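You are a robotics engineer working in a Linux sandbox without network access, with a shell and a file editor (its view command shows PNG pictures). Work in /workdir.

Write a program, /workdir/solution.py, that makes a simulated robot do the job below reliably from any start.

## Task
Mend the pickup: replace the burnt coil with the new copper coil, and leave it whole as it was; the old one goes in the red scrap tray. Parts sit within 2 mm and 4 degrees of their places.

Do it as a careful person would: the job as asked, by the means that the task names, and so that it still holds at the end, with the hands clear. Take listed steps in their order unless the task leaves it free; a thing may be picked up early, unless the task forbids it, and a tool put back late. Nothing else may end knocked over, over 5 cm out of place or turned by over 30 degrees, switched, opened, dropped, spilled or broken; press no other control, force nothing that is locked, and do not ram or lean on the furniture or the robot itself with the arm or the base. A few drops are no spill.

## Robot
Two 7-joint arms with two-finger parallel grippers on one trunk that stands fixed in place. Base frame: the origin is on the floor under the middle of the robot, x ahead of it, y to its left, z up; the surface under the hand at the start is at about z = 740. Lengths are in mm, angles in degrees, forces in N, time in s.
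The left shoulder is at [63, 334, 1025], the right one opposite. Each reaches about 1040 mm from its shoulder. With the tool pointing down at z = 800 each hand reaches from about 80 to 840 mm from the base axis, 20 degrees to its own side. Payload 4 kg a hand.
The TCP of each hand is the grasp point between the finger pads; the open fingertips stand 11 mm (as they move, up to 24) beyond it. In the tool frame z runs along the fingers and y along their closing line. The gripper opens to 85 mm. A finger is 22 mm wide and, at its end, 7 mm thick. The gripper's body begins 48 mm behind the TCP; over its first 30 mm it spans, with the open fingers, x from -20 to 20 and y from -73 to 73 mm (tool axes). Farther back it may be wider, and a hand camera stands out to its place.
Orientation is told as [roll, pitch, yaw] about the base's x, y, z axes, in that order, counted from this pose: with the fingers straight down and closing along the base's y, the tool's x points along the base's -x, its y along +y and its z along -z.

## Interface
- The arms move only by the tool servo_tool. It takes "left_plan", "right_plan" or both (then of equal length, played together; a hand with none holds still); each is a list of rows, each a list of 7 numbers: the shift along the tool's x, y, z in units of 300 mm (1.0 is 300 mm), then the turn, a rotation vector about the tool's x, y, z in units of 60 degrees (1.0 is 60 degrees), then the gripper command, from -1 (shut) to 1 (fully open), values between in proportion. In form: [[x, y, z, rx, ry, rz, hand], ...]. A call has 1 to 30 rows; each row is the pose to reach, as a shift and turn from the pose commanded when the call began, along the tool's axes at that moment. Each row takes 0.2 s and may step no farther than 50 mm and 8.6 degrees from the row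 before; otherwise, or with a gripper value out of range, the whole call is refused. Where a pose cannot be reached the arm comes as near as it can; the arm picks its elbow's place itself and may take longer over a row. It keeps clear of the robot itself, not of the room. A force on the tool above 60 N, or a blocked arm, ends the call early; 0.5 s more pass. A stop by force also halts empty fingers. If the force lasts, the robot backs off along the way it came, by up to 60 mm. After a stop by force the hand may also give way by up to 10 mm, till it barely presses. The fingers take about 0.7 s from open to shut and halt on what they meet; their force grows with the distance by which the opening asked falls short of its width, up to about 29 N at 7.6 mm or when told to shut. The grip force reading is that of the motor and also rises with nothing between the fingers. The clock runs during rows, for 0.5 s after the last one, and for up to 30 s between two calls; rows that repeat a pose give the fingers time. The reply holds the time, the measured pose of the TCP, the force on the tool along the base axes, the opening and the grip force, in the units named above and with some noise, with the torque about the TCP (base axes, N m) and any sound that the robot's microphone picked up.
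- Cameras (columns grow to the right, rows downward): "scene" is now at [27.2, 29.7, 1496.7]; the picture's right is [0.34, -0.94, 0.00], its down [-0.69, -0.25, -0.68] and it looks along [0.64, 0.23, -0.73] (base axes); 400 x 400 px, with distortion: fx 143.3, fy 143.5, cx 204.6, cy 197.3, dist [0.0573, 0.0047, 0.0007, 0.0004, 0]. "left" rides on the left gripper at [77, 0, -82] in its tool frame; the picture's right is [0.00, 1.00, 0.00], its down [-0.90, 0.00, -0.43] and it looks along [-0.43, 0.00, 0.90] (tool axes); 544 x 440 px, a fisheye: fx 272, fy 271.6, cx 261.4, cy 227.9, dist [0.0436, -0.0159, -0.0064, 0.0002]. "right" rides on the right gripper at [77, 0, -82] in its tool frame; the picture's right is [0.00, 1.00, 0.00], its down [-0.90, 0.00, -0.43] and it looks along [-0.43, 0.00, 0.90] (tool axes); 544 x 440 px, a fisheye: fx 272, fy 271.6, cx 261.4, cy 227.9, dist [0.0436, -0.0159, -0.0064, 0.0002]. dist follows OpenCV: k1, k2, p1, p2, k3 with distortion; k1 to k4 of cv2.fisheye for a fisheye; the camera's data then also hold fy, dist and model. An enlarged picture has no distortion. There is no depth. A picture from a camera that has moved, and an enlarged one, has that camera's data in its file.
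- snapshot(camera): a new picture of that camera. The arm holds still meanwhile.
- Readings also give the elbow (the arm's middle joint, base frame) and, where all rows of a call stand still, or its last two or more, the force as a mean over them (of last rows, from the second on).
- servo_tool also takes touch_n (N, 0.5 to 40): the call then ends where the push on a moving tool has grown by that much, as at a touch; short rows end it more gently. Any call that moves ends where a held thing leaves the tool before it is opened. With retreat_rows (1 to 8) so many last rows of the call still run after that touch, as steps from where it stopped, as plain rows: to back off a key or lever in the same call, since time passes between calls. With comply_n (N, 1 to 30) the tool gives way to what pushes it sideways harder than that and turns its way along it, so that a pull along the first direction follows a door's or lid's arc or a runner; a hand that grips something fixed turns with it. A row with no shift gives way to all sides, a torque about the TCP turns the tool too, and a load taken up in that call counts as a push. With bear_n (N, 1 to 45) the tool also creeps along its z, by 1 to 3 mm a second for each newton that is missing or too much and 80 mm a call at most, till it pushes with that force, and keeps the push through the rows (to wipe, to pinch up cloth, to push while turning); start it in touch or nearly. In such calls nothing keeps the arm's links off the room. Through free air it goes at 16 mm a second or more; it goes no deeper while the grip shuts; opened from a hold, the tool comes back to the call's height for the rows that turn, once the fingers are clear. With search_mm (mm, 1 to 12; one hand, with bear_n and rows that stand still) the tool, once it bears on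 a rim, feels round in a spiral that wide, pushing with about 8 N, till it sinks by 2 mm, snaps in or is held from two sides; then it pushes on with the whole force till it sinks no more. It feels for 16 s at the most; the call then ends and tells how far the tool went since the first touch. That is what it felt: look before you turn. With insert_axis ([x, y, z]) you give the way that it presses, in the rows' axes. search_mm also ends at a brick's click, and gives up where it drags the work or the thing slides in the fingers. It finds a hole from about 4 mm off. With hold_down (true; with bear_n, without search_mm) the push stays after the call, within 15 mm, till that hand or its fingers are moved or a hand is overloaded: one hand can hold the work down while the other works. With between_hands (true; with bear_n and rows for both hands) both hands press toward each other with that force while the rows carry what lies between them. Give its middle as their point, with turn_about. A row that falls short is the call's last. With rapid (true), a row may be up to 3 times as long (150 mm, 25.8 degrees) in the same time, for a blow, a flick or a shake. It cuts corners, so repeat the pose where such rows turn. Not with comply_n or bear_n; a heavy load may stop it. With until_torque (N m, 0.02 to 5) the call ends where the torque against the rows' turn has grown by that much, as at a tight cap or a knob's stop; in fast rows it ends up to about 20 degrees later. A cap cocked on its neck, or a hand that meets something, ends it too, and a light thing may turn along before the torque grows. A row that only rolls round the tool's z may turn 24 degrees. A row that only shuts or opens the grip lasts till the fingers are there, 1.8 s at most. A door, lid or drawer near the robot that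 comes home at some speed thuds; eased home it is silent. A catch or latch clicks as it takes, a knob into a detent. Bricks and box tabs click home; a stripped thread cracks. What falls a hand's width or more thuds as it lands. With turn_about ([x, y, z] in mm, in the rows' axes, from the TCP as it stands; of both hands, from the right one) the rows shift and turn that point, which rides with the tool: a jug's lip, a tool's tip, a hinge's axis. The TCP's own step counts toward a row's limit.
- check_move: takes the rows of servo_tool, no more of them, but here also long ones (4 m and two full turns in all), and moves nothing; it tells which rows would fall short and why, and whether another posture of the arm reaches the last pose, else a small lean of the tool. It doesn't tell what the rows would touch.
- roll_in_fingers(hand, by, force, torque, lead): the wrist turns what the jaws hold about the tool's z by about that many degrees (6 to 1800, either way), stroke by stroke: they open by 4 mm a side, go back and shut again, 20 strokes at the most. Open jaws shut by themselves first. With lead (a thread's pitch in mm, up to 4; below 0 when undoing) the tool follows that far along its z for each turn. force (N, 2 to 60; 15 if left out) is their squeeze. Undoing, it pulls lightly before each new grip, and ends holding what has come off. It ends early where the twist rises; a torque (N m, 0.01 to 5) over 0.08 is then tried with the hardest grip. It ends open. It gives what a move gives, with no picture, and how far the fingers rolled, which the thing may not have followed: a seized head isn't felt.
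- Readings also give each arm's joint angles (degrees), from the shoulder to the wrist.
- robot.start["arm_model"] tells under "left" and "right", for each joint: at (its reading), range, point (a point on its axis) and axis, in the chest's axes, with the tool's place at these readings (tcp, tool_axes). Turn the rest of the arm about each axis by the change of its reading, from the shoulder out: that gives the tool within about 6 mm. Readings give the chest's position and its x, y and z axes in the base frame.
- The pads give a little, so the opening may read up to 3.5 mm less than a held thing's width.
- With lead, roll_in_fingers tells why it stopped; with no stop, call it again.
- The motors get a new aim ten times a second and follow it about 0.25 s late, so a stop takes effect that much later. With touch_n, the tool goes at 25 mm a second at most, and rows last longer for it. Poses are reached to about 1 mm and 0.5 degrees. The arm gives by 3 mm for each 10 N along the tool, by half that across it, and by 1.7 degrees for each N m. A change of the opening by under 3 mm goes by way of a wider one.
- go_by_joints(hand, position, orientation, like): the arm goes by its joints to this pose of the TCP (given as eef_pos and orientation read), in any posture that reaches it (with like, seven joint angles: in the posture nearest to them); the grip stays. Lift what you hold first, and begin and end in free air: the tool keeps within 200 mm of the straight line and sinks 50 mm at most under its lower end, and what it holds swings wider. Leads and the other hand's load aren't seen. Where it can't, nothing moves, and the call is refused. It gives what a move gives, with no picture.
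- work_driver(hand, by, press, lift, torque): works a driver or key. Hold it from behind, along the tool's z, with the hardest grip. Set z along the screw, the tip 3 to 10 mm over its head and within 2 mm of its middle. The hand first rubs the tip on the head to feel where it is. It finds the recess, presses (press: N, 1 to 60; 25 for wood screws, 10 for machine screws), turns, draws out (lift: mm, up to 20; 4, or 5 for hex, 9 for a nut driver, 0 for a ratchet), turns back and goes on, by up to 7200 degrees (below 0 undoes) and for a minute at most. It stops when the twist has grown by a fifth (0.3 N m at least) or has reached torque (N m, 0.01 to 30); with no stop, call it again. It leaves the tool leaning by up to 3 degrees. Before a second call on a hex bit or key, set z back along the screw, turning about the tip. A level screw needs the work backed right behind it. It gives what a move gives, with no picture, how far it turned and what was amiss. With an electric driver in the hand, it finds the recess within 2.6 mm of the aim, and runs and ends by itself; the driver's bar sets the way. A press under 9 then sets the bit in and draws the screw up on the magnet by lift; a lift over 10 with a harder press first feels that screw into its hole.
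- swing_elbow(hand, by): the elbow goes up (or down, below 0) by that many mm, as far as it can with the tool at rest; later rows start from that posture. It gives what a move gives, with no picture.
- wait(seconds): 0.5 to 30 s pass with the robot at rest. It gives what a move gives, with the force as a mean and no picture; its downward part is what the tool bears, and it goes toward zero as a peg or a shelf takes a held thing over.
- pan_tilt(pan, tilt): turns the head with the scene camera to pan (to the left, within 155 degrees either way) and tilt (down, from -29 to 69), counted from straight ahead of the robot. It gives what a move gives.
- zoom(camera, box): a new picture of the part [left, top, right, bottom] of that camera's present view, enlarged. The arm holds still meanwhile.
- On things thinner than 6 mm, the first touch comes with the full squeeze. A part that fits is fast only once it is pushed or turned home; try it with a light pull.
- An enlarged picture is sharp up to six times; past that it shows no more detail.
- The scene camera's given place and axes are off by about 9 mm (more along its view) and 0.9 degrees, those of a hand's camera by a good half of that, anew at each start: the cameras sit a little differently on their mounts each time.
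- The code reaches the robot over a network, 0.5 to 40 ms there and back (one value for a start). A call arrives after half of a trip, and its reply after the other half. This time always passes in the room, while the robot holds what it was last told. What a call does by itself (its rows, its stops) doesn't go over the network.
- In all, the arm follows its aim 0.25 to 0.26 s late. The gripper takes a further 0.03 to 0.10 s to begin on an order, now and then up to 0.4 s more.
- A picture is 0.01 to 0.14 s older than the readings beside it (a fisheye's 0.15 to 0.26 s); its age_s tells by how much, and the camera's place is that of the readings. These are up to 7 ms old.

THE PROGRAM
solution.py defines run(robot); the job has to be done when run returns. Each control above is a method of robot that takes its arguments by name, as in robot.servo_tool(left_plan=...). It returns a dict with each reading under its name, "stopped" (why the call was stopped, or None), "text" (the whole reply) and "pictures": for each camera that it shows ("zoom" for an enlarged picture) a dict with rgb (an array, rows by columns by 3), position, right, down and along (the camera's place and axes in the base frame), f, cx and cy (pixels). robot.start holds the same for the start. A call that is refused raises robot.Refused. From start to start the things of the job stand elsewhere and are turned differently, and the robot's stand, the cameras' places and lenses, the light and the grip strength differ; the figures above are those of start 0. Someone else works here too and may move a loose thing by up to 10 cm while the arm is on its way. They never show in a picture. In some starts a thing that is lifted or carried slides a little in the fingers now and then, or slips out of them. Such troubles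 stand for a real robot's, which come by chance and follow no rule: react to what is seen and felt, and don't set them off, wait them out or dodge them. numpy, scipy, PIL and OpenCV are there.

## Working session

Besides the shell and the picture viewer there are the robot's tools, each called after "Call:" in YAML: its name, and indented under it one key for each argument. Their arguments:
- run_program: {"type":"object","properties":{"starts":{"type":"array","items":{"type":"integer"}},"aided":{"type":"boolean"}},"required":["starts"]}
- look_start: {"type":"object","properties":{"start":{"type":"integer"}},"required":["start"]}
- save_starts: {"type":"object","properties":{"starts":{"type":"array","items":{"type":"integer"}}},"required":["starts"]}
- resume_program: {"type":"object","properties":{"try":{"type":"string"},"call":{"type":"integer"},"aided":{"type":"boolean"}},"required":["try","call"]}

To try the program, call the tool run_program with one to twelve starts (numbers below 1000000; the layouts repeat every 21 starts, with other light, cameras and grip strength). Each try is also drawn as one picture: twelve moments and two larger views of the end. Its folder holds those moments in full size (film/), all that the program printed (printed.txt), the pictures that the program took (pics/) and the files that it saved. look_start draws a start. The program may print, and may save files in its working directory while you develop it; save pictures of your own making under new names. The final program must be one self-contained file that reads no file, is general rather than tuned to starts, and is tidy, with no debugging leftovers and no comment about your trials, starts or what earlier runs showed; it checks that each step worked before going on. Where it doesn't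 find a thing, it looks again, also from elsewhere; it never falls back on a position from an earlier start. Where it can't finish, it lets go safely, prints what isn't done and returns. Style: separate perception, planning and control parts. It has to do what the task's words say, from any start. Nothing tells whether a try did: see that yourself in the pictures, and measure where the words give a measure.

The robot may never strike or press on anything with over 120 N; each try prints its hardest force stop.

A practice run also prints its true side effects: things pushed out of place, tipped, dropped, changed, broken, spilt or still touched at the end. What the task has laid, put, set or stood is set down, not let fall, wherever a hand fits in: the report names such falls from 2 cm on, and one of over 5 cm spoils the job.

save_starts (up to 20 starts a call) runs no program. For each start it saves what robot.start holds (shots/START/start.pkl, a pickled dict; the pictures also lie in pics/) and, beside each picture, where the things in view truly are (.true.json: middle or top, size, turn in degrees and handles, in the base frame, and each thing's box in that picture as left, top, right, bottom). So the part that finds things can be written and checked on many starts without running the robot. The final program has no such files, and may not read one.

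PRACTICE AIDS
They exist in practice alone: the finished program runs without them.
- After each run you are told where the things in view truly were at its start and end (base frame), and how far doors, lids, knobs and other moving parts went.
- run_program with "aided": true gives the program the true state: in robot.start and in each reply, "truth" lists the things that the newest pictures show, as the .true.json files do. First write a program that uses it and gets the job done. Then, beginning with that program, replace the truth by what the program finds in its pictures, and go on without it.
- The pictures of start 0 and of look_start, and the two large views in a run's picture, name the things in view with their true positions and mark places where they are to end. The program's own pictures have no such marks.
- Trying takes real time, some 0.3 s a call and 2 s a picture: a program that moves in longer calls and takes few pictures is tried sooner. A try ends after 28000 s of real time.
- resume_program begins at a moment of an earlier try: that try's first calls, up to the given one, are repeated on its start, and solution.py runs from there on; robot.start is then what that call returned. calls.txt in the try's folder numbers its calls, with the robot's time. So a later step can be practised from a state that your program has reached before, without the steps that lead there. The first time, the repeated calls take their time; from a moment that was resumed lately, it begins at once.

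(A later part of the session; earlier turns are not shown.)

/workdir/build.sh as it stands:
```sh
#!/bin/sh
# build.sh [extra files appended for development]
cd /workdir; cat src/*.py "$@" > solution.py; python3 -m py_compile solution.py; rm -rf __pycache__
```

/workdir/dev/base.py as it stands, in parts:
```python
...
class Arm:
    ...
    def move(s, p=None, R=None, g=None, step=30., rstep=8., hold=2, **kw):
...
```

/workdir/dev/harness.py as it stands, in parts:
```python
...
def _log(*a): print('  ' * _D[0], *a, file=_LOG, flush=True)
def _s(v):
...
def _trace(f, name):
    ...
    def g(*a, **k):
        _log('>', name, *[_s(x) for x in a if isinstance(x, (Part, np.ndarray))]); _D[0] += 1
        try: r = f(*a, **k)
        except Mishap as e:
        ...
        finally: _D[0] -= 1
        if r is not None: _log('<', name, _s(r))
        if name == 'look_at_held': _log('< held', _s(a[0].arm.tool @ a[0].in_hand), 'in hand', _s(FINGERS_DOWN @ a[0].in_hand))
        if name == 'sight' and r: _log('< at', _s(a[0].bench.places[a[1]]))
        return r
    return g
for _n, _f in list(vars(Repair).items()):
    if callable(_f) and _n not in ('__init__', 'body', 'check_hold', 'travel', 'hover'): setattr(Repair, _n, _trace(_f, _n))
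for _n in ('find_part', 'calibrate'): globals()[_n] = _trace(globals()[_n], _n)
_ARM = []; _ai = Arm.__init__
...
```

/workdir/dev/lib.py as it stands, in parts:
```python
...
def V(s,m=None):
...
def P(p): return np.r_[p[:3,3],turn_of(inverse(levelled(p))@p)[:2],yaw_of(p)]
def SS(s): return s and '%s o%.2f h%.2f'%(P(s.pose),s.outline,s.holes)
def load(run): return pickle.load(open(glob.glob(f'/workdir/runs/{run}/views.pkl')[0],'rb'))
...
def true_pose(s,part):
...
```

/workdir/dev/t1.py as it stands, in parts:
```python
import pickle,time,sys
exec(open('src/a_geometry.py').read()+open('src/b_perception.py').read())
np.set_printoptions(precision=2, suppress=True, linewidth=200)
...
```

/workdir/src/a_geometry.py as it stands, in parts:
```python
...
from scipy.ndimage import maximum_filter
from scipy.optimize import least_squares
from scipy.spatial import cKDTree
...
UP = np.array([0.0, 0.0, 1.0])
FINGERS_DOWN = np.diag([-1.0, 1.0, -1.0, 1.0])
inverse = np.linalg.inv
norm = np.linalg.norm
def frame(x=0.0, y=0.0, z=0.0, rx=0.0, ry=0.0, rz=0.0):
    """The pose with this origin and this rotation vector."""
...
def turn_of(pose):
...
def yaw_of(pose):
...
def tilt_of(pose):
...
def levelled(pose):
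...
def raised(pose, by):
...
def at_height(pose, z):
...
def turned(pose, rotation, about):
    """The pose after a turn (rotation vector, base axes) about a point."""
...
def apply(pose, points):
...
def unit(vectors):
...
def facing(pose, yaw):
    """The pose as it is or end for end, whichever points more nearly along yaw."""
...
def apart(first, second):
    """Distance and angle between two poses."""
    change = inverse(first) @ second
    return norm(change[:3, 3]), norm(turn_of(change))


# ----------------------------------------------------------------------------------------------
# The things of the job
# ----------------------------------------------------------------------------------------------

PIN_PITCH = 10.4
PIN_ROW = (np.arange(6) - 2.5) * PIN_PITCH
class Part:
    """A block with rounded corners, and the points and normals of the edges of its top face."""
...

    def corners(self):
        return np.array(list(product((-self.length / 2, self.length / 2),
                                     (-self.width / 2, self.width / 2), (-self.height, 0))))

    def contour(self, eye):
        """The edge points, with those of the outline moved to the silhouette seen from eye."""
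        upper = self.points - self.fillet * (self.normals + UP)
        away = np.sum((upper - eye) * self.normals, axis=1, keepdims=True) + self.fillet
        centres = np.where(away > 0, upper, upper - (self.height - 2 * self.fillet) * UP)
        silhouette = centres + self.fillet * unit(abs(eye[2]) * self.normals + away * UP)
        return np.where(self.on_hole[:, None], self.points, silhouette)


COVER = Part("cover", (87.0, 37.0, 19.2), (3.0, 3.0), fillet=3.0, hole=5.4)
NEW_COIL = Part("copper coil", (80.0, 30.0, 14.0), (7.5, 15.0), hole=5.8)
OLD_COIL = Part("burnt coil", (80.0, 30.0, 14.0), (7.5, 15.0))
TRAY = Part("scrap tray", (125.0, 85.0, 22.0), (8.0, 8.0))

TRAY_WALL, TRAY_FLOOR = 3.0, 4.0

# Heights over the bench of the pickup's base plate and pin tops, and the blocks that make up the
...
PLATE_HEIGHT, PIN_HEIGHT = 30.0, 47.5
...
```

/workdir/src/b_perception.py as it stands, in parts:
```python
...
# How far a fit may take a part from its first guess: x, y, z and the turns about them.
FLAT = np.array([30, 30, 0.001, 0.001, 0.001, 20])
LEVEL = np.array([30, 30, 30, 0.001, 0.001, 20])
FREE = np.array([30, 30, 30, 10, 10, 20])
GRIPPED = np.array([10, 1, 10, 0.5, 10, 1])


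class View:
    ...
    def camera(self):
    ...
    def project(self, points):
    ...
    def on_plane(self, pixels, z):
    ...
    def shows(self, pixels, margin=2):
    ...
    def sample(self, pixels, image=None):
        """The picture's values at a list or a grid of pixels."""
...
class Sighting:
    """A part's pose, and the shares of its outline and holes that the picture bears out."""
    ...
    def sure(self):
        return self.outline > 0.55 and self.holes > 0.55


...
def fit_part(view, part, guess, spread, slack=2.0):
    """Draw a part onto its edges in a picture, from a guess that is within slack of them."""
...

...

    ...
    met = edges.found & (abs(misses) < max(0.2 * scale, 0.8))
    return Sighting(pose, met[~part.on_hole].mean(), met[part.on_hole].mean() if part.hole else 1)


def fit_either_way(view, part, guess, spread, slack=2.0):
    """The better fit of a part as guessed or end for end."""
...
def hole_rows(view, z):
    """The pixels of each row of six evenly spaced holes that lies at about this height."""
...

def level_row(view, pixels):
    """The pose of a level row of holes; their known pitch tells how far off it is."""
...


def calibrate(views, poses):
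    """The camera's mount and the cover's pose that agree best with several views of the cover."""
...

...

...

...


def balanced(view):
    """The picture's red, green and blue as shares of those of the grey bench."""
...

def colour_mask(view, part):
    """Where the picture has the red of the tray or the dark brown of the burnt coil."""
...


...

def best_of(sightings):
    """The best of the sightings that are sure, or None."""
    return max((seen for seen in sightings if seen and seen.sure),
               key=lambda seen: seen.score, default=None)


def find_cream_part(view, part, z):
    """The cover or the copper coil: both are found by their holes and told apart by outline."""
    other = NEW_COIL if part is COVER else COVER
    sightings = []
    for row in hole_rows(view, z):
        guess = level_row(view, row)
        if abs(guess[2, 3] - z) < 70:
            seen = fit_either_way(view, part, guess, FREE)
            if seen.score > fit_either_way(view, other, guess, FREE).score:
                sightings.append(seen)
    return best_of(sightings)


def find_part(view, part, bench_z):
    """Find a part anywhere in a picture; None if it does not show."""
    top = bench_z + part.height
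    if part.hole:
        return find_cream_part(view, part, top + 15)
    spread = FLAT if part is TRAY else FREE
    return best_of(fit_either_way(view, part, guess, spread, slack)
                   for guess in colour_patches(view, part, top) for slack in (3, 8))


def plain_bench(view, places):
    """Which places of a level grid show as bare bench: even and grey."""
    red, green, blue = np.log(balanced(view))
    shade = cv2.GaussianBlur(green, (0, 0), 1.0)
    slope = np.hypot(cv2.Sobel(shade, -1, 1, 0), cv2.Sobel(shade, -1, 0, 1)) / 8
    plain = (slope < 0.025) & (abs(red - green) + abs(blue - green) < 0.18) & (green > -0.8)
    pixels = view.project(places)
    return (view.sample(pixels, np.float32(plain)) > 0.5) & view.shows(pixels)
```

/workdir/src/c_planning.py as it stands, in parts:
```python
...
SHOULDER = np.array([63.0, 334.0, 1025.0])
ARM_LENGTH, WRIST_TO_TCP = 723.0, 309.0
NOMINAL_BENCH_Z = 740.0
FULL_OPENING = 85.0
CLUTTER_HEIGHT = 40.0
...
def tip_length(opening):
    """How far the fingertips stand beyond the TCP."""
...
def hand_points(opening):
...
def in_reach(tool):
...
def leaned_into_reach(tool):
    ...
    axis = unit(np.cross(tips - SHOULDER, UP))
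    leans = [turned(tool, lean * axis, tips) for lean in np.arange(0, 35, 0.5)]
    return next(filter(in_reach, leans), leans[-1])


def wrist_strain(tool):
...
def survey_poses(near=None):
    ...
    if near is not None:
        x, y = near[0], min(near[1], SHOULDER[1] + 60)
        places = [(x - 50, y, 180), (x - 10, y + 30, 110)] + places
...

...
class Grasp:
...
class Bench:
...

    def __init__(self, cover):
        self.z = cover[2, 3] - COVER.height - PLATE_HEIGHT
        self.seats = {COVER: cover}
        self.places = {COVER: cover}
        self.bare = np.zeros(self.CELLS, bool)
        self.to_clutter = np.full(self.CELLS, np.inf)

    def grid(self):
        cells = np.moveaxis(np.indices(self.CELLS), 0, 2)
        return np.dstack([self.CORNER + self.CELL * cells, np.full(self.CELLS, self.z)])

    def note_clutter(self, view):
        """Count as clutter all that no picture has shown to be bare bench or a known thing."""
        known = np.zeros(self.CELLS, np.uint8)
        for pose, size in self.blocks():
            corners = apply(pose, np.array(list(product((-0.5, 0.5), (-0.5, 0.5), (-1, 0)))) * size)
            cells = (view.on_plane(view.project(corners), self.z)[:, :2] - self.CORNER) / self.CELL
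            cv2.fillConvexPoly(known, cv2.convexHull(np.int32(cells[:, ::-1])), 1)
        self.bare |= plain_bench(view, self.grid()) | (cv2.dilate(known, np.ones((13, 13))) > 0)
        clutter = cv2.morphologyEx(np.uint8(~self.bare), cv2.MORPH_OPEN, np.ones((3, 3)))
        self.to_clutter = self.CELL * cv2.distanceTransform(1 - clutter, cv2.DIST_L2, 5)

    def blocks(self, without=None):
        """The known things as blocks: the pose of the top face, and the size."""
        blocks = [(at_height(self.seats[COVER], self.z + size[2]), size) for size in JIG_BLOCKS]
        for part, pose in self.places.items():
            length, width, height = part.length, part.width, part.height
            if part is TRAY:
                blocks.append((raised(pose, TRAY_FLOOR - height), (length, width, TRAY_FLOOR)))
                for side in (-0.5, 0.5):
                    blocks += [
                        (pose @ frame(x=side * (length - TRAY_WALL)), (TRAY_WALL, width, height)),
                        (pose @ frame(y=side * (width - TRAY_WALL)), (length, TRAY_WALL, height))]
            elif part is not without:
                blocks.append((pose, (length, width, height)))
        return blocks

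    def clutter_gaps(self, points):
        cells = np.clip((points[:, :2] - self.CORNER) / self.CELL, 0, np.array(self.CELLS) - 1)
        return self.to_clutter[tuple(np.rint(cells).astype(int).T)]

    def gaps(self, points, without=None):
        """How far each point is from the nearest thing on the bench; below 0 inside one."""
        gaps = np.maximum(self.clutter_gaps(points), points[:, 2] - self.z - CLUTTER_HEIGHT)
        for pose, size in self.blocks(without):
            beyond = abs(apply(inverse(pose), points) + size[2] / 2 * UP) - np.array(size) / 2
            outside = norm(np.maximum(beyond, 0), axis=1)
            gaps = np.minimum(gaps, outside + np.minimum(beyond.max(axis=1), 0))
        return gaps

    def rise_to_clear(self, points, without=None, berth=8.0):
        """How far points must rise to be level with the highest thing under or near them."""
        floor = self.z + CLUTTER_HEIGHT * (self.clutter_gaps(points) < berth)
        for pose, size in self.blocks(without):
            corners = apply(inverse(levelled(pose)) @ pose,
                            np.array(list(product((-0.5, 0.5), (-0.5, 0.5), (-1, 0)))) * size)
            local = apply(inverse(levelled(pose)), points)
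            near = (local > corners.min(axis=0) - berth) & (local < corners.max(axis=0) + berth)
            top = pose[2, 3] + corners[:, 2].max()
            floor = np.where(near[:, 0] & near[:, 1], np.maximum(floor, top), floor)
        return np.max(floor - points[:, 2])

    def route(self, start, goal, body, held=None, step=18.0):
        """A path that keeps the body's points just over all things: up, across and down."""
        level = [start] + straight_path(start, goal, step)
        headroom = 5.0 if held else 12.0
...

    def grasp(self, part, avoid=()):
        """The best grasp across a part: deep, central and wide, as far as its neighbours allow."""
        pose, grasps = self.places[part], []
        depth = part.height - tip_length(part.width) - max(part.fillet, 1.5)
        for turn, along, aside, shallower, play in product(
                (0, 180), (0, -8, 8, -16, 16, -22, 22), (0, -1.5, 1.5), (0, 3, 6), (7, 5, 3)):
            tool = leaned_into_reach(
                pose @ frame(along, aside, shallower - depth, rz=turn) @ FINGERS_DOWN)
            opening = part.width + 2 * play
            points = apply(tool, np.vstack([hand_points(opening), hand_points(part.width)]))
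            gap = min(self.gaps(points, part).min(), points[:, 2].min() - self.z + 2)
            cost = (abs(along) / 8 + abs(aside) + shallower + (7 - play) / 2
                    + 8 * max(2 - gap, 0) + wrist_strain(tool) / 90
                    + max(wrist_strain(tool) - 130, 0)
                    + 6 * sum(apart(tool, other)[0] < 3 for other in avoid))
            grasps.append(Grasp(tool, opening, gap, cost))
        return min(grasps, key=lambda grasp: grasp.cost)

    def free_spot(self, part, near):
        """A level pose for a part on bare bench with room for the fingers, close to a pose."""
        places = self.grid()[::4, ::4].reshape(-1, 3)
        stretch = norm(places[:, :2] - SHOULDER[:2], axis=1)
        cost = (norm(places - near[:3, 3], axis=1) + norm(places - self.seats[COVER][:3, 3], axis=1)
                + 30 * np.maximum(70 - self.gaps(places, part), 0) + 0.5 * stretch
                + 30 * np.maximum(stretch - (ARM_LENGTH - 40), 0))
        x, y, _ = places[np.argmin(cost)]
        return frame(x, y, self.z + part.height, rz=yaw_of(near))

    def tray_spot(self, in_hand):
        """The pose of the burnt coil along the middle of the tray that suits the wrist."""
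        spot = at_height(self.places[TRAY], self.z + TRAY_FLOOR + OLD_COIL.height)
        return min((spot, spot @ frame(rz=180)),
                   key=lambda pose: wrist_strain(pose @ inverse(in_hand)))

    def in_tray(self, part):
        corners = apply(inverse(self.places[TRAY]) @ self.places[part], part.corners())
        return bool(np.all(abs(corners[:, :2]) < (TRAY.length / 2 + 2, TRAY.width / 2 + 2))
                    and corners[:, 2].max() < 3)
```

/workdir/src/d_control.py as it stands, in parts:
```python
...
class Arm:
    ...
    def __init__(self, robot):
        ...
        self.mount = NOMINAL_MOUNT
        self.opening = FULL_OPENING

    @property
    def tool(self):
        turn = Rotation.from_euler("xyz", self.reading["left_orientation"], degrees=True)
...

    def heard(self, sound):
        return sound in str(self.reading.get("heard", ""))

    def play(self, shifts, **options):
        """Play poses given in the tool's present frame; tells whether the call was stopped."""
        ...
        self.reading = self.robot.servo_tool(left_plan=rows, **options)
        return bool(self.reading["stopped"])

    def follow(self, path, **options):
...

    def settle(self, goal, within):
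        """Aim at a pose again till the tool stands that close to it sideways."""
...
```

```bash
cd /workdir && cp -r src /tmp/src_v1 && python3 - <<'EOF'
import re
def sub(f,a,b):
    s=open(f).read(); assert s.count(a)==1,(f,a[:60],s.count(a)); open(f,'w').write(s.replace(a,b))
def between(f,a,b,new):
    s=open(f).read(); i=s.index(a); j=s.index(b,i) if b else len(s); open(f,'w').write(s[:i]+new+s[j:])
G='src/a_geometry.py'; P='src/b_perception.py'; L='src/c_planning.py'; C='src/d_control.py'
between(G,'    def corners(self):','TRAY_WALL, TRAY_FLOOR','''    def corners(self):
        return block_corners((self.length, self.width, self.height))

    def contour(self, eye):
        """The edge points; a rounded-off outline is moved to its silhouette as seen from eye."""
        if not self.fillet:
            return self.points
        upper = self.points - self.fillet * (self.normals + UP)
        away = np.sum((upper - eye) * self.normals, axis=1, keepdims=True) + self.fillet
        centres = np.where(away > 0, upper, upper - (self.height - 2 * self.fillet) * UP)
        silhouette = centres + self.fillet * unit(abs(eye[2]) * self.normals + away * UP)
        return np.where(self.on_hole[:, None], self.points, silhouette)


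COVER = Part("cover", (87.0, 37.0, 19.2), (3.0, 3.0), fillet=3.0, hole=5.4)
NEW_COIL = Part("copper coil", (80.0, 30.0, 14.0), (7.5, 15.0), hole=5.8)
OLD_COIL = Part("burnt coil", (80.0, 30.0, 14.0), (7.5, 15.0), hole=5.8)
TRAY = Part("scrap tray", (125.0, 85.0, 22.0), (8.0, 8.0), fillet=3.0)

''')
sub(G,'''    return norm(change[:3, 3]), norm(turn_of(change))

''','''    return norm(change[:3, 3]), norm(turn_of(change))


def block_corners(size):
    """The corners of a block, from the middle of its top face."""
    return np.array(list(product((-0.5, 0.5), (-0.5, 0.5), (-1, 0)))) * size

''')

sub(P,'''FLAT = np.array([30, 30, 0.001, 0.001, 0.001, 20])
''','')
sub(P,'''GRIPPED = np.array([10, 1, 10, 0.5, 10, 1])
''','''GRIPPED = np.array([10, 1, 10, 0.5, 10, 1])
SEATED = np.array([1, 1, 3, 0.3, 0.3, 0.5])
''')
sub(P,'return self.outline > 0.55 and self.holes > 0.55','return self.outline > 0.6 and self.holes > 0.55')
between(P,'def level_row','def calibrate','''def row_pose(view, pixels, slope=0.0):
    """The pose of a row of holes that rises at this angle; their pitch tells how far off it is."""
    eye = view.camera[:3, 3]
    rays = view.on_plane(pixels, eye[2] - 1) - eye
    spacing, middle = np.polyfit(PIN_ROW, rays, 1)
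    gain, offset = np.polyfit(PIN_ROW, rays * PIN_ROW[:, None] * np.sin(np.radians(slope)), 1)
    depth = np.roots([spacing @ spacing, -2 * spacing @ gain, gain @ gain - 1]).real.max()
    x, y, _ = depth * spacing - gain
    return frame(*eye + depth * middle - offset, rz=np.degrees(np.arctan2(y, x))) @ frame(ry=-slope)


''')
between(P,'def colour_mask','def plain_bench','''def best_of(sightings):
    """The best of the sightings that are sure, or None."""
    return max((seen for seen in sightings if seen and seen.sure),
               key=lambda seen: seen.score, default=None)


def level_if_level(view, part, seen):
    """The sighting fitted anew as lying level, unless the picture shows a clear tilt."""
    level = fit_part(view, part, levelled(seen.pose), LEVEL, slack=1)
    return level if tilt_of(seen.pose) < 2 or level.score > seen.score - 0.05 else seen


def has_shade_of(view, part, pose):
    """Whether the face at this pose is as it should be: dark if burnt, else light."""
    face = view.project(apply(pose, list(product(PIN_ROW, (-7, 7), (0,)))))
    return (np.median(view.sample(face, balanced(view)[1].copy())) < 0.8) == (part is OLD_COIL)


def fit_to_row(view, part, row):
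    """A part's best fit to a row of holes: lying level, or else tilted."""
    best = fit_either_way(view, part, row_pose(view, row), FREE)
    for slope, roll in product((0, -15, 15, -30, 30), (0, -20, 20, -40, 40)):
        if best.score > 1.75:
            break
        seen = fit_either_way(view, part, row_pose(view, row, slope) @ frame(rx=roll), FREE)
        best = max(best, seen, key=lambda fit: fit.score)
    return best


def find_part(view, part, bench_z):
    """Find the cover or a coil anywhere in a whole picture, by its holes, shade and outline."""
    rival = NEW_COIL if part is COVER else COVER
    sightings = []
    for row in hole_rows(view, bench_z + 30):
        guess = row_pose(view, row)
        if -40 < guess[2, 3] - bench_z < 100 and has_shade_of(view, part, guess):
            as_rival = fit_either_way(view, rival, guess, FREE)
            if as_rival.score < 1.85:
                seen = fit_to_row(view, part, row)
                sightings += [seen] * (seen.score > as_rival.score)
    seen = best_of(sightings)
    return seen and level_if_level(view, part, seen)


def confirm_part(view, part, guess):
    """The exact pose of a part that lies about where it is thought to; None if it does not."""
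    seen = best_of(fit_either_way(view, part, guess, FREE, slack) for slack in (1.5, 4))
    return seen and level_if_level(view, part, seen)


def find_on_pins(view, part, seat):
    """A part on its seat, either way round. Pins fill the holes, so its outline has to do."""
    seen = max((fit_part(view, part, seat @ frame(rz=turn), SEATED, slack)
                for turn in (0, 180) for slack in (0.8, 2)), key=lambda fit: fit.outline)
    return seen if seen.outline > 0.7 else None


def find_in_fingers(view, part, expected):
    """A held part, which may have slid or swung between the pads."""
    best = fit_part(view, part, expected, GRIPPED)
    slides = product(range(-24, 25, 4), range(-12, 5, 4), range(-32, 33, 8))
    for x, z, swing in sorted(slides, key=lambda slide: norm(np.multiply(slide, (1, 1, 0.4)))):
        if best.outline > 0.6 and best.score > 1.5:
            break
        seen = fit_part(view, part, expected @ frame(x, 0, z, ry=swing), GRIPPED)
        best = max(best, seen, key=lambda fit: fit.score)
    return best_of([best, fit_part(view, part, best.pose, GRIPPED, slack=1)])


def find_tray(view, bench_z, last=None):
    """The tray: the pose at which its silhouette has red inside and none outside."""
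    red, green, blue = balanced(view)
    mask = np.uint8((red > 2 * green) & (green - blue < 0.15 * (red - blue)) & (red > 0.2))
    redness, rim = cv2.GaussianBlur(np.float32(mask), (0, 0), 1.5), bench_z + TRAY.height

    def shares(place, offsets):
        pose = frame(*place[:2], rim, rz=place[2])
        contour = TRAY.contour((inverse(pose) @ view.camera)[:3, 3])
        pixels = view.project(apply(pose, contour + np.multiply.outer(offsets, TRAY.normals)))
        return np.mean(view.sample(pixels, redness) * view.shows(pixels), axis=1)

    guesses = [] if last is None else [(*last[:2, 3], yaw_of(last))]
    for patch in cv2.findContours(mask, cv2.RETR_EXTERNAL, cv2.CHAIN_APPROX_NONE)[0]:
        middle, sides, angle = cv2.minAreaRect(np.float32(view.on_plane(patch[:, 0], rim)[:, :2]))
        if TRAY.width / 3 < min(sides) and max(sides) < 1.6 * TRAY.length:
            guesses += [(*middle, angle), (*middle, angle + 90)]
    sightings = []
    for guess in guesses:
        place = minimize(lambda trial: shares(trial, (-9, -4, -1, 1, 4, 9)) @ (-1, -1, -1, 2, 2, 2),
                         guess, method="Nelder-Mead",
                         options=dict(initial_simplex=guess + 8 * np.eye(4, 3), xatol=0.2)).x
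        inside, outside = shares(place, (-4, 4))
        if inside > 0.5 and outside < 0.05:
            sightings.append(Sighting(frame(*place[:2], rim, rz=place[2]), inside, 1 - outside))
    return max(sightings, key=lambda seen: seen.score, default=None)


''')
sub(P,'met[part.on_hole].mean() if part.hole else 1)','met[part.on_hole].mean())')
sub(G,'from scipy.optimize import least_squares','from scipy.optimize import least_squares, minimize')

sub(L,'''    leans = [turned(tool, lean * axis, tips) for lean in np.arange(0, 35, 0.5)]
    return next(filter(in_reach, leans), leans[-1])
''','''    for lean in np.arange(0, 35, 0.5):
        leaned = turned(tool, lean * axis, tips)
        if in_reach(leaned):
            break
    return leaned
''')
between(L,'    def __init__(self, cover):','    def blocks(self','''    def __init__(self, cover):
        self.z = cover[2, 3] - COVER.height - PLATE_HEIGHT
        coil = raised(cover, OLD_COIL.height - COVER.height)
        self.seats = {COVER: cover, OLD_COIL: coil}
        self.places = dict(self.seats)
        self.bare = np.zeros(self.CELLS, bool)
        self.to_clutter = np.full(self.CELLS, np.inf)

    def note(self, part, pose):
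        """Note where a part is; one with two like ends is taken to have turned the short way."""
        if part.symmetric and part in self.places:
            pose = facing(pose, yaw_of(self.places[part]))
        self.places[part] = pose

    def is_home(self, part, within=1.5):
        """Whether a part sits on the pins, the right way round."""
        if part not in self.seats:
            return False
        distance, angle = apart(self.places[part], self.seats[part])
        return distance < within and angle < 2 * within

    def in_tray(self, part):
        corners = apply(inverse(self.places[TRAY]) @ self.places[part], part.corners())
        return bool(np.all(abs(corners[:, :2]) < (TRAY.length / 2 + 4, TRAY.width / 2 + 4))
                    and corners[:, 2].max() < 3)

    def grid(self):
        cells = np.moveaxis(np.indices(self.CELLS), 0, 2)
        return np.dstack([self.CORNER + self.CELL * cells, np.full(self.CELLS, self.z)])

    def map_clutter(self):
        clutter = cv2.morphologyEx(np.uint8(~self.bare), cv2.MORPH_OPEN, np.ones((5, 5)))
        self.to_clutter = self.CELL * cv2.distanceTransform(1 - clutter, cv2.DIST_L2, 5)

    def note_clutter(self, view):
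        """Count as clutter all that no picture has shown to be bare bench or a known thing."""
        known = np.zeros(self.CELLS, np.uint8)
        for pose, size in self.blocks():
            pixels = view.project(apply(pose, block_corners(size)))
            cells = (view.on_plane(pixels, self.z)[:, :2] - self.CORNER) / self.CELL
            cv2.fillConvexPoly(known, cv2.convexHull(np.int32(cells[:, ::-1])), 1)
        self.bare |= plain_bench(view, self.grid()) | (cv2.dilate(known, np.ones((13, 13))) > 0)
        self.map_clutter()

    def note_taken(self, spot):
        """Count a spot as cluttered where something was felt."""
        self.bare &= norm(self.grid()[..., :2] - spot[:2, 3], axis=2) > 20
        self.map_clutter()

''')
between(L,'    def gaps(self','    def route(self','''    def gaps(self, points, without=None):
        """How far each point is from the nearest known thing; below 0 inside one."""
        gaps = np.inf
        for pose, size in self.blocks(without):
            beyond = abs(apply(inverse(pose), points) + size[2] / 2 * UP) - np.array(size) / 2
            outside = norm(np.maximum(beyond, 0), axis=1)
            gaps = np.minimum(gaps, outside + np.minimum(beyond.max(axis=1), 0))
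        return gaps

    def rise_to_clear(self, points, without=None, berth=8.0):
        """How far points must rise to be level with the highest thing that may be near them.

        Loose things get moved, so the height of the tallest of them holds everywhere.
        """
        floor = self.z + np.where(self.clutter_gaps(points) < berth, CLUTTER_HEIGHT, TRAY.height)
        for pose, size in self.blocks(without):
            level = inverse(levelled(pose))
            corners, local = apply(level @ pose, block_corners(size)), apply(level, points)
            near = (local > corners.min(axis=0) - berth) & (local < corners.max(axis=0) + berth)
            top = pose[2, 3] + corners[:, 2].max()
            floor = np.where(near[:, 0] & near[:, 1], np.maximum(floor, top), floor)
        return np.max(floor - points[:, 2])

''')
between(L,'    def grasp(self',None,'''    def grasp(self, part, avoid=()):
        """The best grasp across a part: deep, central and wide, as far as its neighbours allow."""
        def shortfall(choice):
            along, aside, shallower, play = choice
            return abs(along) / 8 + abs(aside) + shallower + (7 - play) / 2

        depth = part.height - tip_length(part.width) - max(part.fillet, 1.5)
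        choices = product((0, -8, 8, -16, 16, -22, 22), (0, -1.5, 1.5), (0, 3, 6), (7, 5, 3))
        best = None
        for choice, turn in product(sorted(choices, key=shortfall), (0, 180)):
            if best and shortfall(choice) >= best.cost:
                break
            along, aside, shallower, play = choice
            tool = leaned_into_reach(
                self.places[part] @ frame(along, aside, shallower - depth, rz=turn) @ FINGERS_DOWN)
            opening = part.width + 2 * play
            points = apply(tool, np.vstack([hand_points(opening), hand_points(part.width)]))
            gap = min(self.gaps(points, part).min(), points[:, 2].min() - self.z + 2)
            cost = (shortfall(choice) + 8 * max(2 - gap, 0)
                    + wrist_strain(tool) / 90 + max(wrist_strain(tool) - 130, 0)
                    + (self.clutter_gaps(points).min() < 5)
                    + 6 * sum(apart(tool, other)[0] < 3 for other in avoid))
            if not best or cost < best.cost:
                best = Grasp(tool, opening, gap, cost)
        return best

    def free_spot(self, part, near):
        """A level pose for a part on bare bench with room for the fingers, close to a pose."""
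        places = self.grid()[::4, ::4].reshape(-1, 3)
        room = np.minimum(self.gaps(places, part), self.clutter_gaps(places))
        stretch = norm(places[:, :2] - SHOULDER[:2], axis=1)
        cost = (2 * norm(places[:, :2] - near[:2, 3], axis=1) + 40 * np.maximum(75 - room, 0)
                + 0.5 * stretch + 40 * np.maximum(stretch - (ARM_LENGTH - 40), 0))
        x, y, _ = places[np.argmin(cost)]
        return frame(x, y, self.z + part.height, rz=yaw_of(near))

    def tray_spot(self, in_hand):
        """The pose of the burnt coil along the middle of the tray that suits the wrist."""
        spot = at_height(self.places[TRAY], self.z + TRAY_FLOOR + OLD_COIL.height)
        return min((spot, spot @ frame(rz=180)),
                   key=lambda pose: wrist_strain(pose @ inverse(in_hand)))
''')

sub(C,'''        self.opening = FULL_OPENING

''','''        self.opening = FULL_OPENING
        self.last_sound = ""

''')
sub(C,'''    def heard(self, sound):
        return sound in str(self.reading.get("heard", ""))

''','')
sub(C,'''        return bool(self.reading["stopped"])
''','''        for line in self.reading["text"].splitlines():
            if line.startswith("heard:"):
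                self.last_sound = line
        return bool(self.reading["stopped"])
''')
EOF
cat > src/e_job.py <<'EOF'


# ----------------------------------------------------------------------------------------------
# The job
# ----------------------------------------------------------------------------------------------

PIN_LENGTH = PIN_HEIGHT - PLATE_HEIGHT
ATTEMPTS = 6


class Repair:
    """The steps of the repair. Each looks before it acts and checks what it has done."""

    def __init__(self, robot):
        self.arm = Arm(robot)
        self.bench = None
        self.held = None
        self.in_hand = None
        self.blocked_grasps = []

    # Moving

    def body(self):
        """Points of the hand and of what it holds, in the tool's frame."""
        points = hand_points(self.arm.width)
        if not self.held:
            return points
        part = self.held
        underside = product(np.linspace(-part.length / 2, part.length / 2, 9),
                            np.linspace(-part.width / 2, part.width / 2, 5), (-part.height,))
        return np.vstack([points, apply(self.in_hand, list(underside))])

    def check_hold(self):
        """Keep track of the held part, and notice when it has left the fingers."""
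        part = self.held
        if part:
            self.bench.places[part] = self.arm.tool @ self.in_hand
            if abs(self.arm.width - part.width) > 6:
                self.held = None
                raise Mishap(f"the {part.name} slipped from the fingers")

    def travel(self, goal):
        for _ in range(3):
            path = self.bench.route(self.arm.tool, goal, self.body(), self.held,
                                    step=14.0 if self.held else 25.0)
            stopped = self.arm.follow(path)
            self.check_hold()
            if stopped:
                raise Mishap("the arm was stopped on its way")
            if apart(self.arm.tool, goal)[0] < 5:
                return
        raise Mishap("the arm does not reach that far")

    def hover(self, tool, least=0.0):
        headroom = 5.0 if self.held else 12.0
        self.travel(self.bench.above(tool, self.body(), self.held, least, headroom))

    # Looking

    def spot(self, view, part):
        """Note where a part is if a whole picture shows it; tells whether it does."""
        bench = self.bench
        if part is TRAY:
            seen = find_tray(view, bench.z, bench.places.get(TRAY))
        else:
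            seen = find_part(view, part, bench.z)
            if not seen and part in bench.seats and has_shade_of(view, part, bench.seats[part]):
                seen = find_on_pins(view, part, bench.seats[part])
        if seen:
            bench.note(part, seen.pose)
        return bool(seen)

    def search(self, part):
        """Look for a part from here, then from one place after another."""
        if self.spot(self.arm.snapshot(), part):
            return
        self.hover(self.arm.tool, least=30)
        self.arm.set_opening(FULL_OPENING)
        for pose in survey_poses(self.bench.places.get(part)):
            self.travel(pose)
            if self.spot(self.arm.snapshot(), part):
                return
        raise Mishap(f"the {part.name} is nowhere to be seen")

    def sight(self, part):
        """A close look at where a part is thought to be; notes its exact pose if it is there."""
        last = self.bench.places[part]
        view = self.arm.close_up(apply(last, part.corners()), 15)
        seen = ((self.bench.is_home(part, within=6) and find_on_pins(view, part, self.bench.seats[part]))
                or confirm_part(view, part, last))
        if seen:
            self.bench.note(part, seen.pose)
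        return bool(seen)

    def look_at_held(self):
        """Measure how the held part sits in the fingers; tells whether it could be made out."""
        expected = self.arm.tool @ self.in_hand
        view = self.arm.close_up(apply(expected, self.held.corners()), 15)
        seen = find_in_fingers(view, self.held, expected)
        if seen:
            self.in_hand = inverse(self.arm.tool) @ seen.pose
        else:
            self.arm.rest()
        self.check_hold()
        return bool(seen)

    # Taking and laying down

    def approach(self, part):
        """Stand over a part and see it from close by, following it if it has moved."""
        for _ in range(5):
            last = self.bench.places[part]
            self.hover(self.bench.grasp(part).tool, least=25)
            self.arm.set_opening(part.width + 14)
            if not self.sight(part):
                self.search(part)
            elif max(apart(last, self.bench.places[part])) < 8:
                return
        raise Mishap(f"the {part.name} cannot be made out from close by")

    def grip(self, part):
        """Grip a part that has just been seen from close by."""
        grasp = self.bench.grasp(part, self.blocked_grasps)
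        if grasp.gap < -1:
            raise Mishap(f"the fingers do not fit beside the {part.name}")
        self.arm.set_opening(grasp.opening)
        if apart(self.arm.tool, grasp.tool)[1] > 10:
            self.hover(grasp.tool, least=20)
        ready = grasp.tool @ frame(z=-part.height - 2)
        blocked = self.arm.go(ready, step=4, touch_n=6)
        if not blocked:
            self.arm.settle(ready, within=np.clip(grasp.gap / 2, 0.5, 1.5))
            blocked = self.arm.feel(grasp.tool, force=5)
        if blocked and self.arm.tool[2, 3] > grasp.tool[2, 3] + 3:
            self.blocked_grasps.append(grasp.tool)
            raise Mishap(f"the fingers met something on the way down to the {part.name}")
        self.arm.set_opening(0)
        if abs(self.arm.width - part.width) > 3.5:
            self.arm.set_opening(np.clip(self.arm.width + 6, grasp.opening, FULL_OPENING))
            raise Mishap(f"the fingers missed the {part.name}")
        self.held = part
        self.in_hand = squared_by_pads(inverse(self.arm.tool) @ self.bench.places[part])

    def lift(self):
        """Draw the held part straight up, by more than the pins' length."""
        stopped = self.arm.go(raised(self.arm.tool, PIN_LENGTH + 4), step=2.5)
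        self.check_hold()
        if stopped:
            raise Mishap(f"the {self.held.name} does not come away")
        self.look_at_held()

    def let_go(self):
        self.arm.set_opening(self.held.width + 8)
        self.held = None
        self.hover(self.arm.tool, least=25)

    def lay_down(self, spot):
        """Lower the held part till it touches, and let go."""
        margin = 7 if self.look_at_held() else self.held.length / 2
        tool = leaned_into_reach(spot @ inverse(self.in_hand))
        touched = (self.arm.go(raised(tool, 6), step=4, touch_n=3)
                   or self.arm.feel(raised(tool, -8), force=3))
        self.check_hold()
        if not touched or self.arm.tool[2, 3] > tool[2, 3] + margin:
            self.bench.note_taken(spot)
            raise Mishap(f"the {self.held.name} did not come down where it should")
        self.let_go()

    def put_by(self):
        """Lay the held part on bare bench, making sure from close by that the spot is free."""
        for _ in range(3):
            spot = self.bench.free_spot(self.held, self.bench.places[self.held])
            self.hover(spot @ inverse(self.in_hand))
            view = self.arm.snapshot()
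            for part in (TRAY, NEW_COIL, COVER):
                if part is not self.held and not self.bench.is_home(part):
                    self.spot(view, part)
            if self.bench.gaps(spot[None, :3, 3], self.held)[0] > 60:
                break
        self.lay_down(spot)

    def put_in_tray(self):
        """Lay the held coil in the tray, following the tray if it has moved."""
        for _ in range(4):
            last = self.bench.places[TRAY]
            self.hover(self.bench.tray_spot(self.in_hand) @ inverse(self.in_hand))
            if not self.spot(self.arm.snapshot(), TRAY):
                break
            if max(apart(last, self.bench.places[TRAY])) < 5:
                self.lay_down(self.bench.tray_spot(self.in_hand))
                return
        self.put_by()
        self.search(TRAY)
        raise Mishap("the scrap tray was not where it had been")

    def seat(self, push):
        """Bring the held part over the pins, slide it down them and press it home."""
        part, seat = self.held, self.bench.seats[self.held]
        for _ in range(4):
            self.hover(seat @ inverse(self.in_hand))
            if not self.look_at_held():
                break
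            home = seat @ inverse(self.in_hand)
            self.arm.settle(raised(home, PIN_LENGTH + 2), within=0.4)
            if not self.arm.feel(raised(home, PIN_LENGTH - 5), force=5):
                self.arm.press(home[2, 3], push)
                self.check_hold()
                if self.look_at_held() and self.bench.is_home(part, within=4):
                    return
            self.check_hold()
        raise Mishap(f"the {part.name} does not go down the pins")

    def recover(self):
        """Back off upward; a part that is still held is laid down, to be taken anew."""
        if self.bench:
            self.hover(self.arm.tool, least=5)
            if self.held:
                self.put_by()

    # The steps

    def find_pickup(self):
        """Find the cover on its jig, and by looking at it from all sides, how the camera sits."""
        stow_right_arm(self.arm.robot)
        overviews = survey_poses()
        self.arm.go(frame(*READY_POSITION, *turn_of(self.arm.tool)), step=25)
        self.arm.go_by_joints(overviews[0])
        for pose in overviews:
            self.arm.go(pose, step=25)
            seen = find_part(self.arm.snapshot(), COVER, NOMINAL_BENCH_Z)
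            if seen:
                break
        else:
            raise Mishap("the pickup is nowhere to be seen")
        views, poses = [], []
        for pose in calibration_poses(seen.pose):
            self.arm.go(pose, step=25)
            view = self.arm.close_up(apply(seen.pose, COVER.corners()), 18)
            close = find_part(view, COVER, NOMINAL_BENCH_Z)
            if close:
                views.append(view)
                poses.append(close.pose)
        if len(views) < 5:
            raise Mishap("the cover cannot be made out from close by")
        mount, cover, misfit = calibrate(views, poses)
        if misfit > 1.5:
            raise Mishap("the pictures of the cover do not agree")
        self.arm.mount, self.bench = mount, Bench(cover)

    def survey(self):
        """Find the tray and the new coil, and where the bench is bare."""
        self.travel(survey_poses()[0])
        overview = self.arm.snapshot()
        for part in (TRAY, NEW_COIL):
            if not self.spot(overview, part):
                self.search(part)
        self.bench.note_clutter(overview)

    def remove_cover(self):
        self.approach(COVER)
        self.grip(COVER)
        self.lift()
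        self.put_by()

    def scrap_old_coil(self):
        self.approach(OLD_COIL)
        if NEW_COIL not in self.bench.seats:
            way_round = yaw_of(self.bench.places[OLD_COIL])
            self.bench.seats[NEW_COIL] = facing(self.bench.seats[OLD_COIL], way_round)
        if not self.bench.in_tray(OLD_COIL):
            self.grip(OLD_COIL)
            self.lift()
            self.put_in_tray()
            if not (self.sight(OLD_COIL) and self.bench.in_tray(OLD_COIL)):
                raise Mishap("the burnt coil is not seen in the tray")

    def fit_new_coil(self):
        self.approach(NEW_COIL)
        if not self.bench.is_home(NEW_COIL):
            self.grip(NEW_COIL)
            self.lift()
            self.seat(push=8)
            self.let_go()
            if not (self.sight(NEW_COIL) and self.bench.is_home(NEW_COIL)):
                raise Mishap("the copper coil is not seen on its seat")

    def fit_cover(self):
        self.approach(COVER)
        self.grip(COVER)
        self.lift()
        self.seat(push=12)
        self.let_go()
        if "snap" not in self.arm.last_sound:
            raise Mishap("the cover has not snapped on")
        if not (self.sight(COVER) and self.bench.is_home(COVER)):
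            raise Mishap("the cover is not seen on its seat")

    def withdraw(self):
        self.travel(survey_poses()[0])
        self.arm.snapshot()


def run(robot):
    repair = Repair(robot)
    for step in (repair.find_pickup, repair.survey, repair.remove_cover, repair.scrap_old_coil,
                 repair.fit_new_coil, repair.fit_cover, repair.withdraw):
        for attempt in range(4):
            try:
                if attempt:
                    repair.recover()
                step()
                break
            except Mishap as mishap:
                print(mishap)
        else:
            print("Not done:", step.__name__)
            return
    print("Done")
EOF
python3 - <<'EOF'
def sub(f,a,b):
    s=open(f).read(); assert s.count(a)==1,(f,a[:60],s.count(a)); open(f,'w').write(s.replace(a,b))
L='/workdir/src/c_planning.py'; C='/workdir/src/d_control.py'; H='/workdir/dev/harness.py'
sub(L,'x, y = near[0], min(near[1], SHOULDER[1] + 60)','x, y = near[0, 3], min(near[1, 3], SHOULDER[1] + 60)')
sub(L,'NOMINAL_BENCH_Z = 740.0\n','READY_POSITION = (480.0, 310.0, 1060.0)\nNOMINAL_BENCH_Z = 740.0\n')
sub(C,'''    def settle(self''','''    def press(self, z, force):
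        """Push straight down till the tool stands firm at about this height, or will not move."""
        for _ in range(3):
            self.feel(at_height(self.tool, z - 8), force)
            if self.tool[2, 3] < z + 0.8:
                return

    def settle(self''')
sub(H,"for _n in ('find_part', 'calibrate')","Bench.grasp = _trace(Bench.grasp, 'grasp')\nfor _n in ('find_part', 'calibrate', 'find_tray', 'confirm_part', 'find_on_pins', 'find_in_fingers')")
sub(H,"""        _log('>', name, *[_s(x) for x in a if isinstance(x, (Part, np.ndarray))]); _D[0] += 1
""","""        leaf = not isinstance(a[0], Repair); t0 = _tm.process_time()
        if not leaf: _log('>', name, *[_s(x) for x in a if isinstance(x, (Part, np.ndarray))])
        _D[0] += 1
""")
sub(H,"""        if r is not None: _log('<', name, _s(r))
""","""        if leaf: _log('<', name, *[x.name for x in a if isinstance(x, Part)], _s(r), '%.1fs' % (_tm.process_time() - t0))
""")
sub(H,"""        if name == 'look_at_held': _log('< held', _s(a[0].arm.tool @ a[0].in_hand), 'in hand', _s(FINGERS_DOWN @ a[0].in_hand))
        if name == 'sight' and r: _log('< at', _s(a[0].bench.places[a[1]]))
""","""        if name == 'find_in_fingers' and r: _log('  in hand', _s(FINGERS_DOWN @ inverse(a[0].tool) @ r.pose))
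""")
sub(H,"'travel', 'hover')","'travel', 'hover', 'spot', 'sight', 'look_at_held')")
EOF
cat > dev/ed.py <<'EOF'
G='/workdir/src/a_geometry.py'; P='/workdir/src/b_perception.py'; L='/workdir/src/c_planning.py'; C='/workdir/src/d_control.py'; J='/workdir/src/e_job.py'; H='/workdir/dev/harness.py'
def sub(f,a,b):
    s=open(f).read(); assert s.count(a)==1,(f,a[:60],s.count(a)); open(f,'w').write(s.replace(a,b))
def between(f,a,b,new):
    s=open(f).read(); assert s.count(a)==1,(f,a,s.count(a)); i=s.index(a); j=s.index(b,i+1) if b else len(s); open(f,'w').write(s[:i]+new+s[j:])
EOF
cat > /tmp/t.py <<'EOF'
exec(open('/workdir/dev/lib.py').read())
for st in (7,8,9,12,18,13):
    S=pickle.load(open(f'runs/007_start{st}/shots.pkl','rb'))
    views=[V(s) for s in S if s['tag'].startswith('cal')]
    m,c,e=calibrate(views,[find_part(v,COVER,740).pose for v in views]); print(st,P(c),e)
    v=V(S[0],m)
    for p in (COVER,NEW_COIL,OLD_COIL,TRAY):
        t=time.time(); s=find_tray(v,740) if p is TRAY else find_part(v,p,740); T=true_pose(S[0],p)
        print('  ',p.name,T is not None and P(T),SS(s),'%.1f'%(time.time()-t))
S=load('009_start0'); v=V(S[12]); print(SS(find_tray(v,739.4)),SS(find_part(v,OLD_COIL,739.4)),SS(find_part(v,NEW_COIL,739.4)))
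for i,p in ((9,OLD_COIL),(10,OLD_COIL),(17,NEW_COIL),(7,COVER),(7,NEW_COIL)): print(i,SS(find_on_pins(V(S[i]),p,frame(705.1,250.1,769.4+p.height,rz=-90))))
EOF
python3 /tmp/t.py
```

```text
Traceback (most recent call last):
  File "/tmp/t.py", line 5, in <module>
    m,c,e=calibrate(views,[find_part(v,COVER,740).pose for v in views]); print(st,P(c),e)
                           ~~~~~~~~~^^^^^^^^^^^^^
  File "<string>", line 435, in find_part
TypeError: can't multiply sequence by non-int of type 'numpy.bool'
```

```bash
cd /workdir && python3 - <<'EOF'
exec(open('dev/ed.py').read())
sub(P,'''                sightings += [seen] * (seen.score > as_rival.score)
''','''                if seen.score > as_rival.score:
                    sightings.append(seen)
''')
EOF
python3 /tmp/t.py
```

```text
7 [754.92 200.04 789.42   0.     0.   -90.31] 0.25503653661706704
   cover [755.  200.  789.6   0.    0.  -90. ] [754.72 199.96 789.94  -0.     0.   -90.46] o0.97 h0.94 0.3
   copper coil [650. 383. 754.   0.   0. 133.] [651.43 382.76 755.32  -0.     0.   132.45] o1.00 h0.99 0.2
   burnt coil False None 0.0
   scrap tray [653. 173. 762.   0.   0. -38.] [654.4  171.67 762.     0.     0.   141.66] o0.88 h0.99 0.1
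8 [755.09 250.   789.     0.     0.   -89.92] 0.24361494337399145
   cover [755.  250.  789.6   0.    0.  -90. ] [756.31 251.48 788.32   0.    -0.    89.91] o1.00 h0.94 0.2
   copper coil [ 695.  190.  754.    0.    0. -126.] [ 695.8   192.08  755.99    0.      0.   -125.63] o1.00 h0.99 0.2
   burnt coil False None 0.0
   scrap tray [815. 400. 762.   0.   0. -90.] [817.5  402.42 762.     0.     0.    89.94] o0.76 h0.99 0.1
9 [704.9  249.96 789.47   0.     0.   -90.09] 0.19686278458877798
   cover [705.  250.  789.6   0.    0.  -90. ] [705.58 250.62 789.53  -4.52   1.4  -89.39] o0.98 h0.88 0.2
   copper coil [572. 248. 754.   0.   0. 139.] [572.46 249.19 754.09   0.     0.   139.22] o1.00 h0.97 0.2
   burnt coil False None 0.0
   scrap tray [ 718.  403.  762.    0.    0. -168.] [720.07 404.93 762.     0.     0.    12.17] o0.92 h1.00 0.1
12 [704.89 250.07 789.56   0.     0.    90.03] 0.24128630737822737
   cover [705.  250.  789.6   0.    0.  -90. ] [706.25 250.12 788.45   0.    -0.    89.89] o1.00 h0.97 0.2
   copper coil [ 661.  126.  754.    0.    0. -175.] [ 662.84  126.17  755.22    0.     -0.   -174.89] o1.00 h1.00 0.2
   burnt coil False None 0.0
   scrap tray [748. 358. 762.   0.   0. 149.] [751.2  358.7  762.     0.     0.   149.46] o0.92 h0.99 0.1
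18 [655.06 300.02 788.79   0.     0.   -89.96] 0.24078615415321697
   cover [655.  300.  789.6   0.    0.  -90. ] [655.22 299.94 788.     0.    -0.    90.04] o0.99 h0.90 1.2
   copper coil [604. 288. 754.   0.   0.  89.] [604.38 287.42 753.83   0.    -0.    89.43] o1.00 h0.94 0.2
   burnt coil False None 0.0
   scrap tray [715. 450. 762.   0.   0. -90.] [716.59 450.56 762.     0.     0.    90.21] o0.80 h1.00 0.1
13 [704.88 249.94 789.5    0.     0.   -90.1 ] 0.40083623082143044
   cover [705.  250.  789.6   0.    0.  -90. ] [705.17 250.67 790.42  -0.     0.   -90.02] o0.99 h0.70 1.2
   copper coil [494. 388. 754.   0.   0. -14.] [495.98 388.73 755.17   0.    -0.   -13.96] o1.00 h0.96 2.2
   burnt coil False None 0.0
   scrap tray [782. 319. 762.   0.   0. -85.] [785.36 318.66 762.     0.     0.    95.72] o0.80 h1.00 0.1
[764.79 400.04 761.4    0.     0.    89.23] o0.65 h1.00 [766.11 397.93 757.24  -0.     0.    88.96] o0.99 h0.96 None
9 [705.2  249.66 783.5   -0.03   0.36 -90.09] o0.96 h0.43
10 [705.03 249.55 783.6   -0.03   0.32 -90.1 ] o1.00 h0.40
17 [704.96 250.57 783.34   0.09  -0.04 -90.02] o0.86 h0.70
7 [705.05 249.98 788.34  -0.13   0.1  -90.1 ] o1.00 h1.00
7 None
```

```bash
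cd /workdir && ./build.sh dev/harness.py
```

```text
(no output)
```

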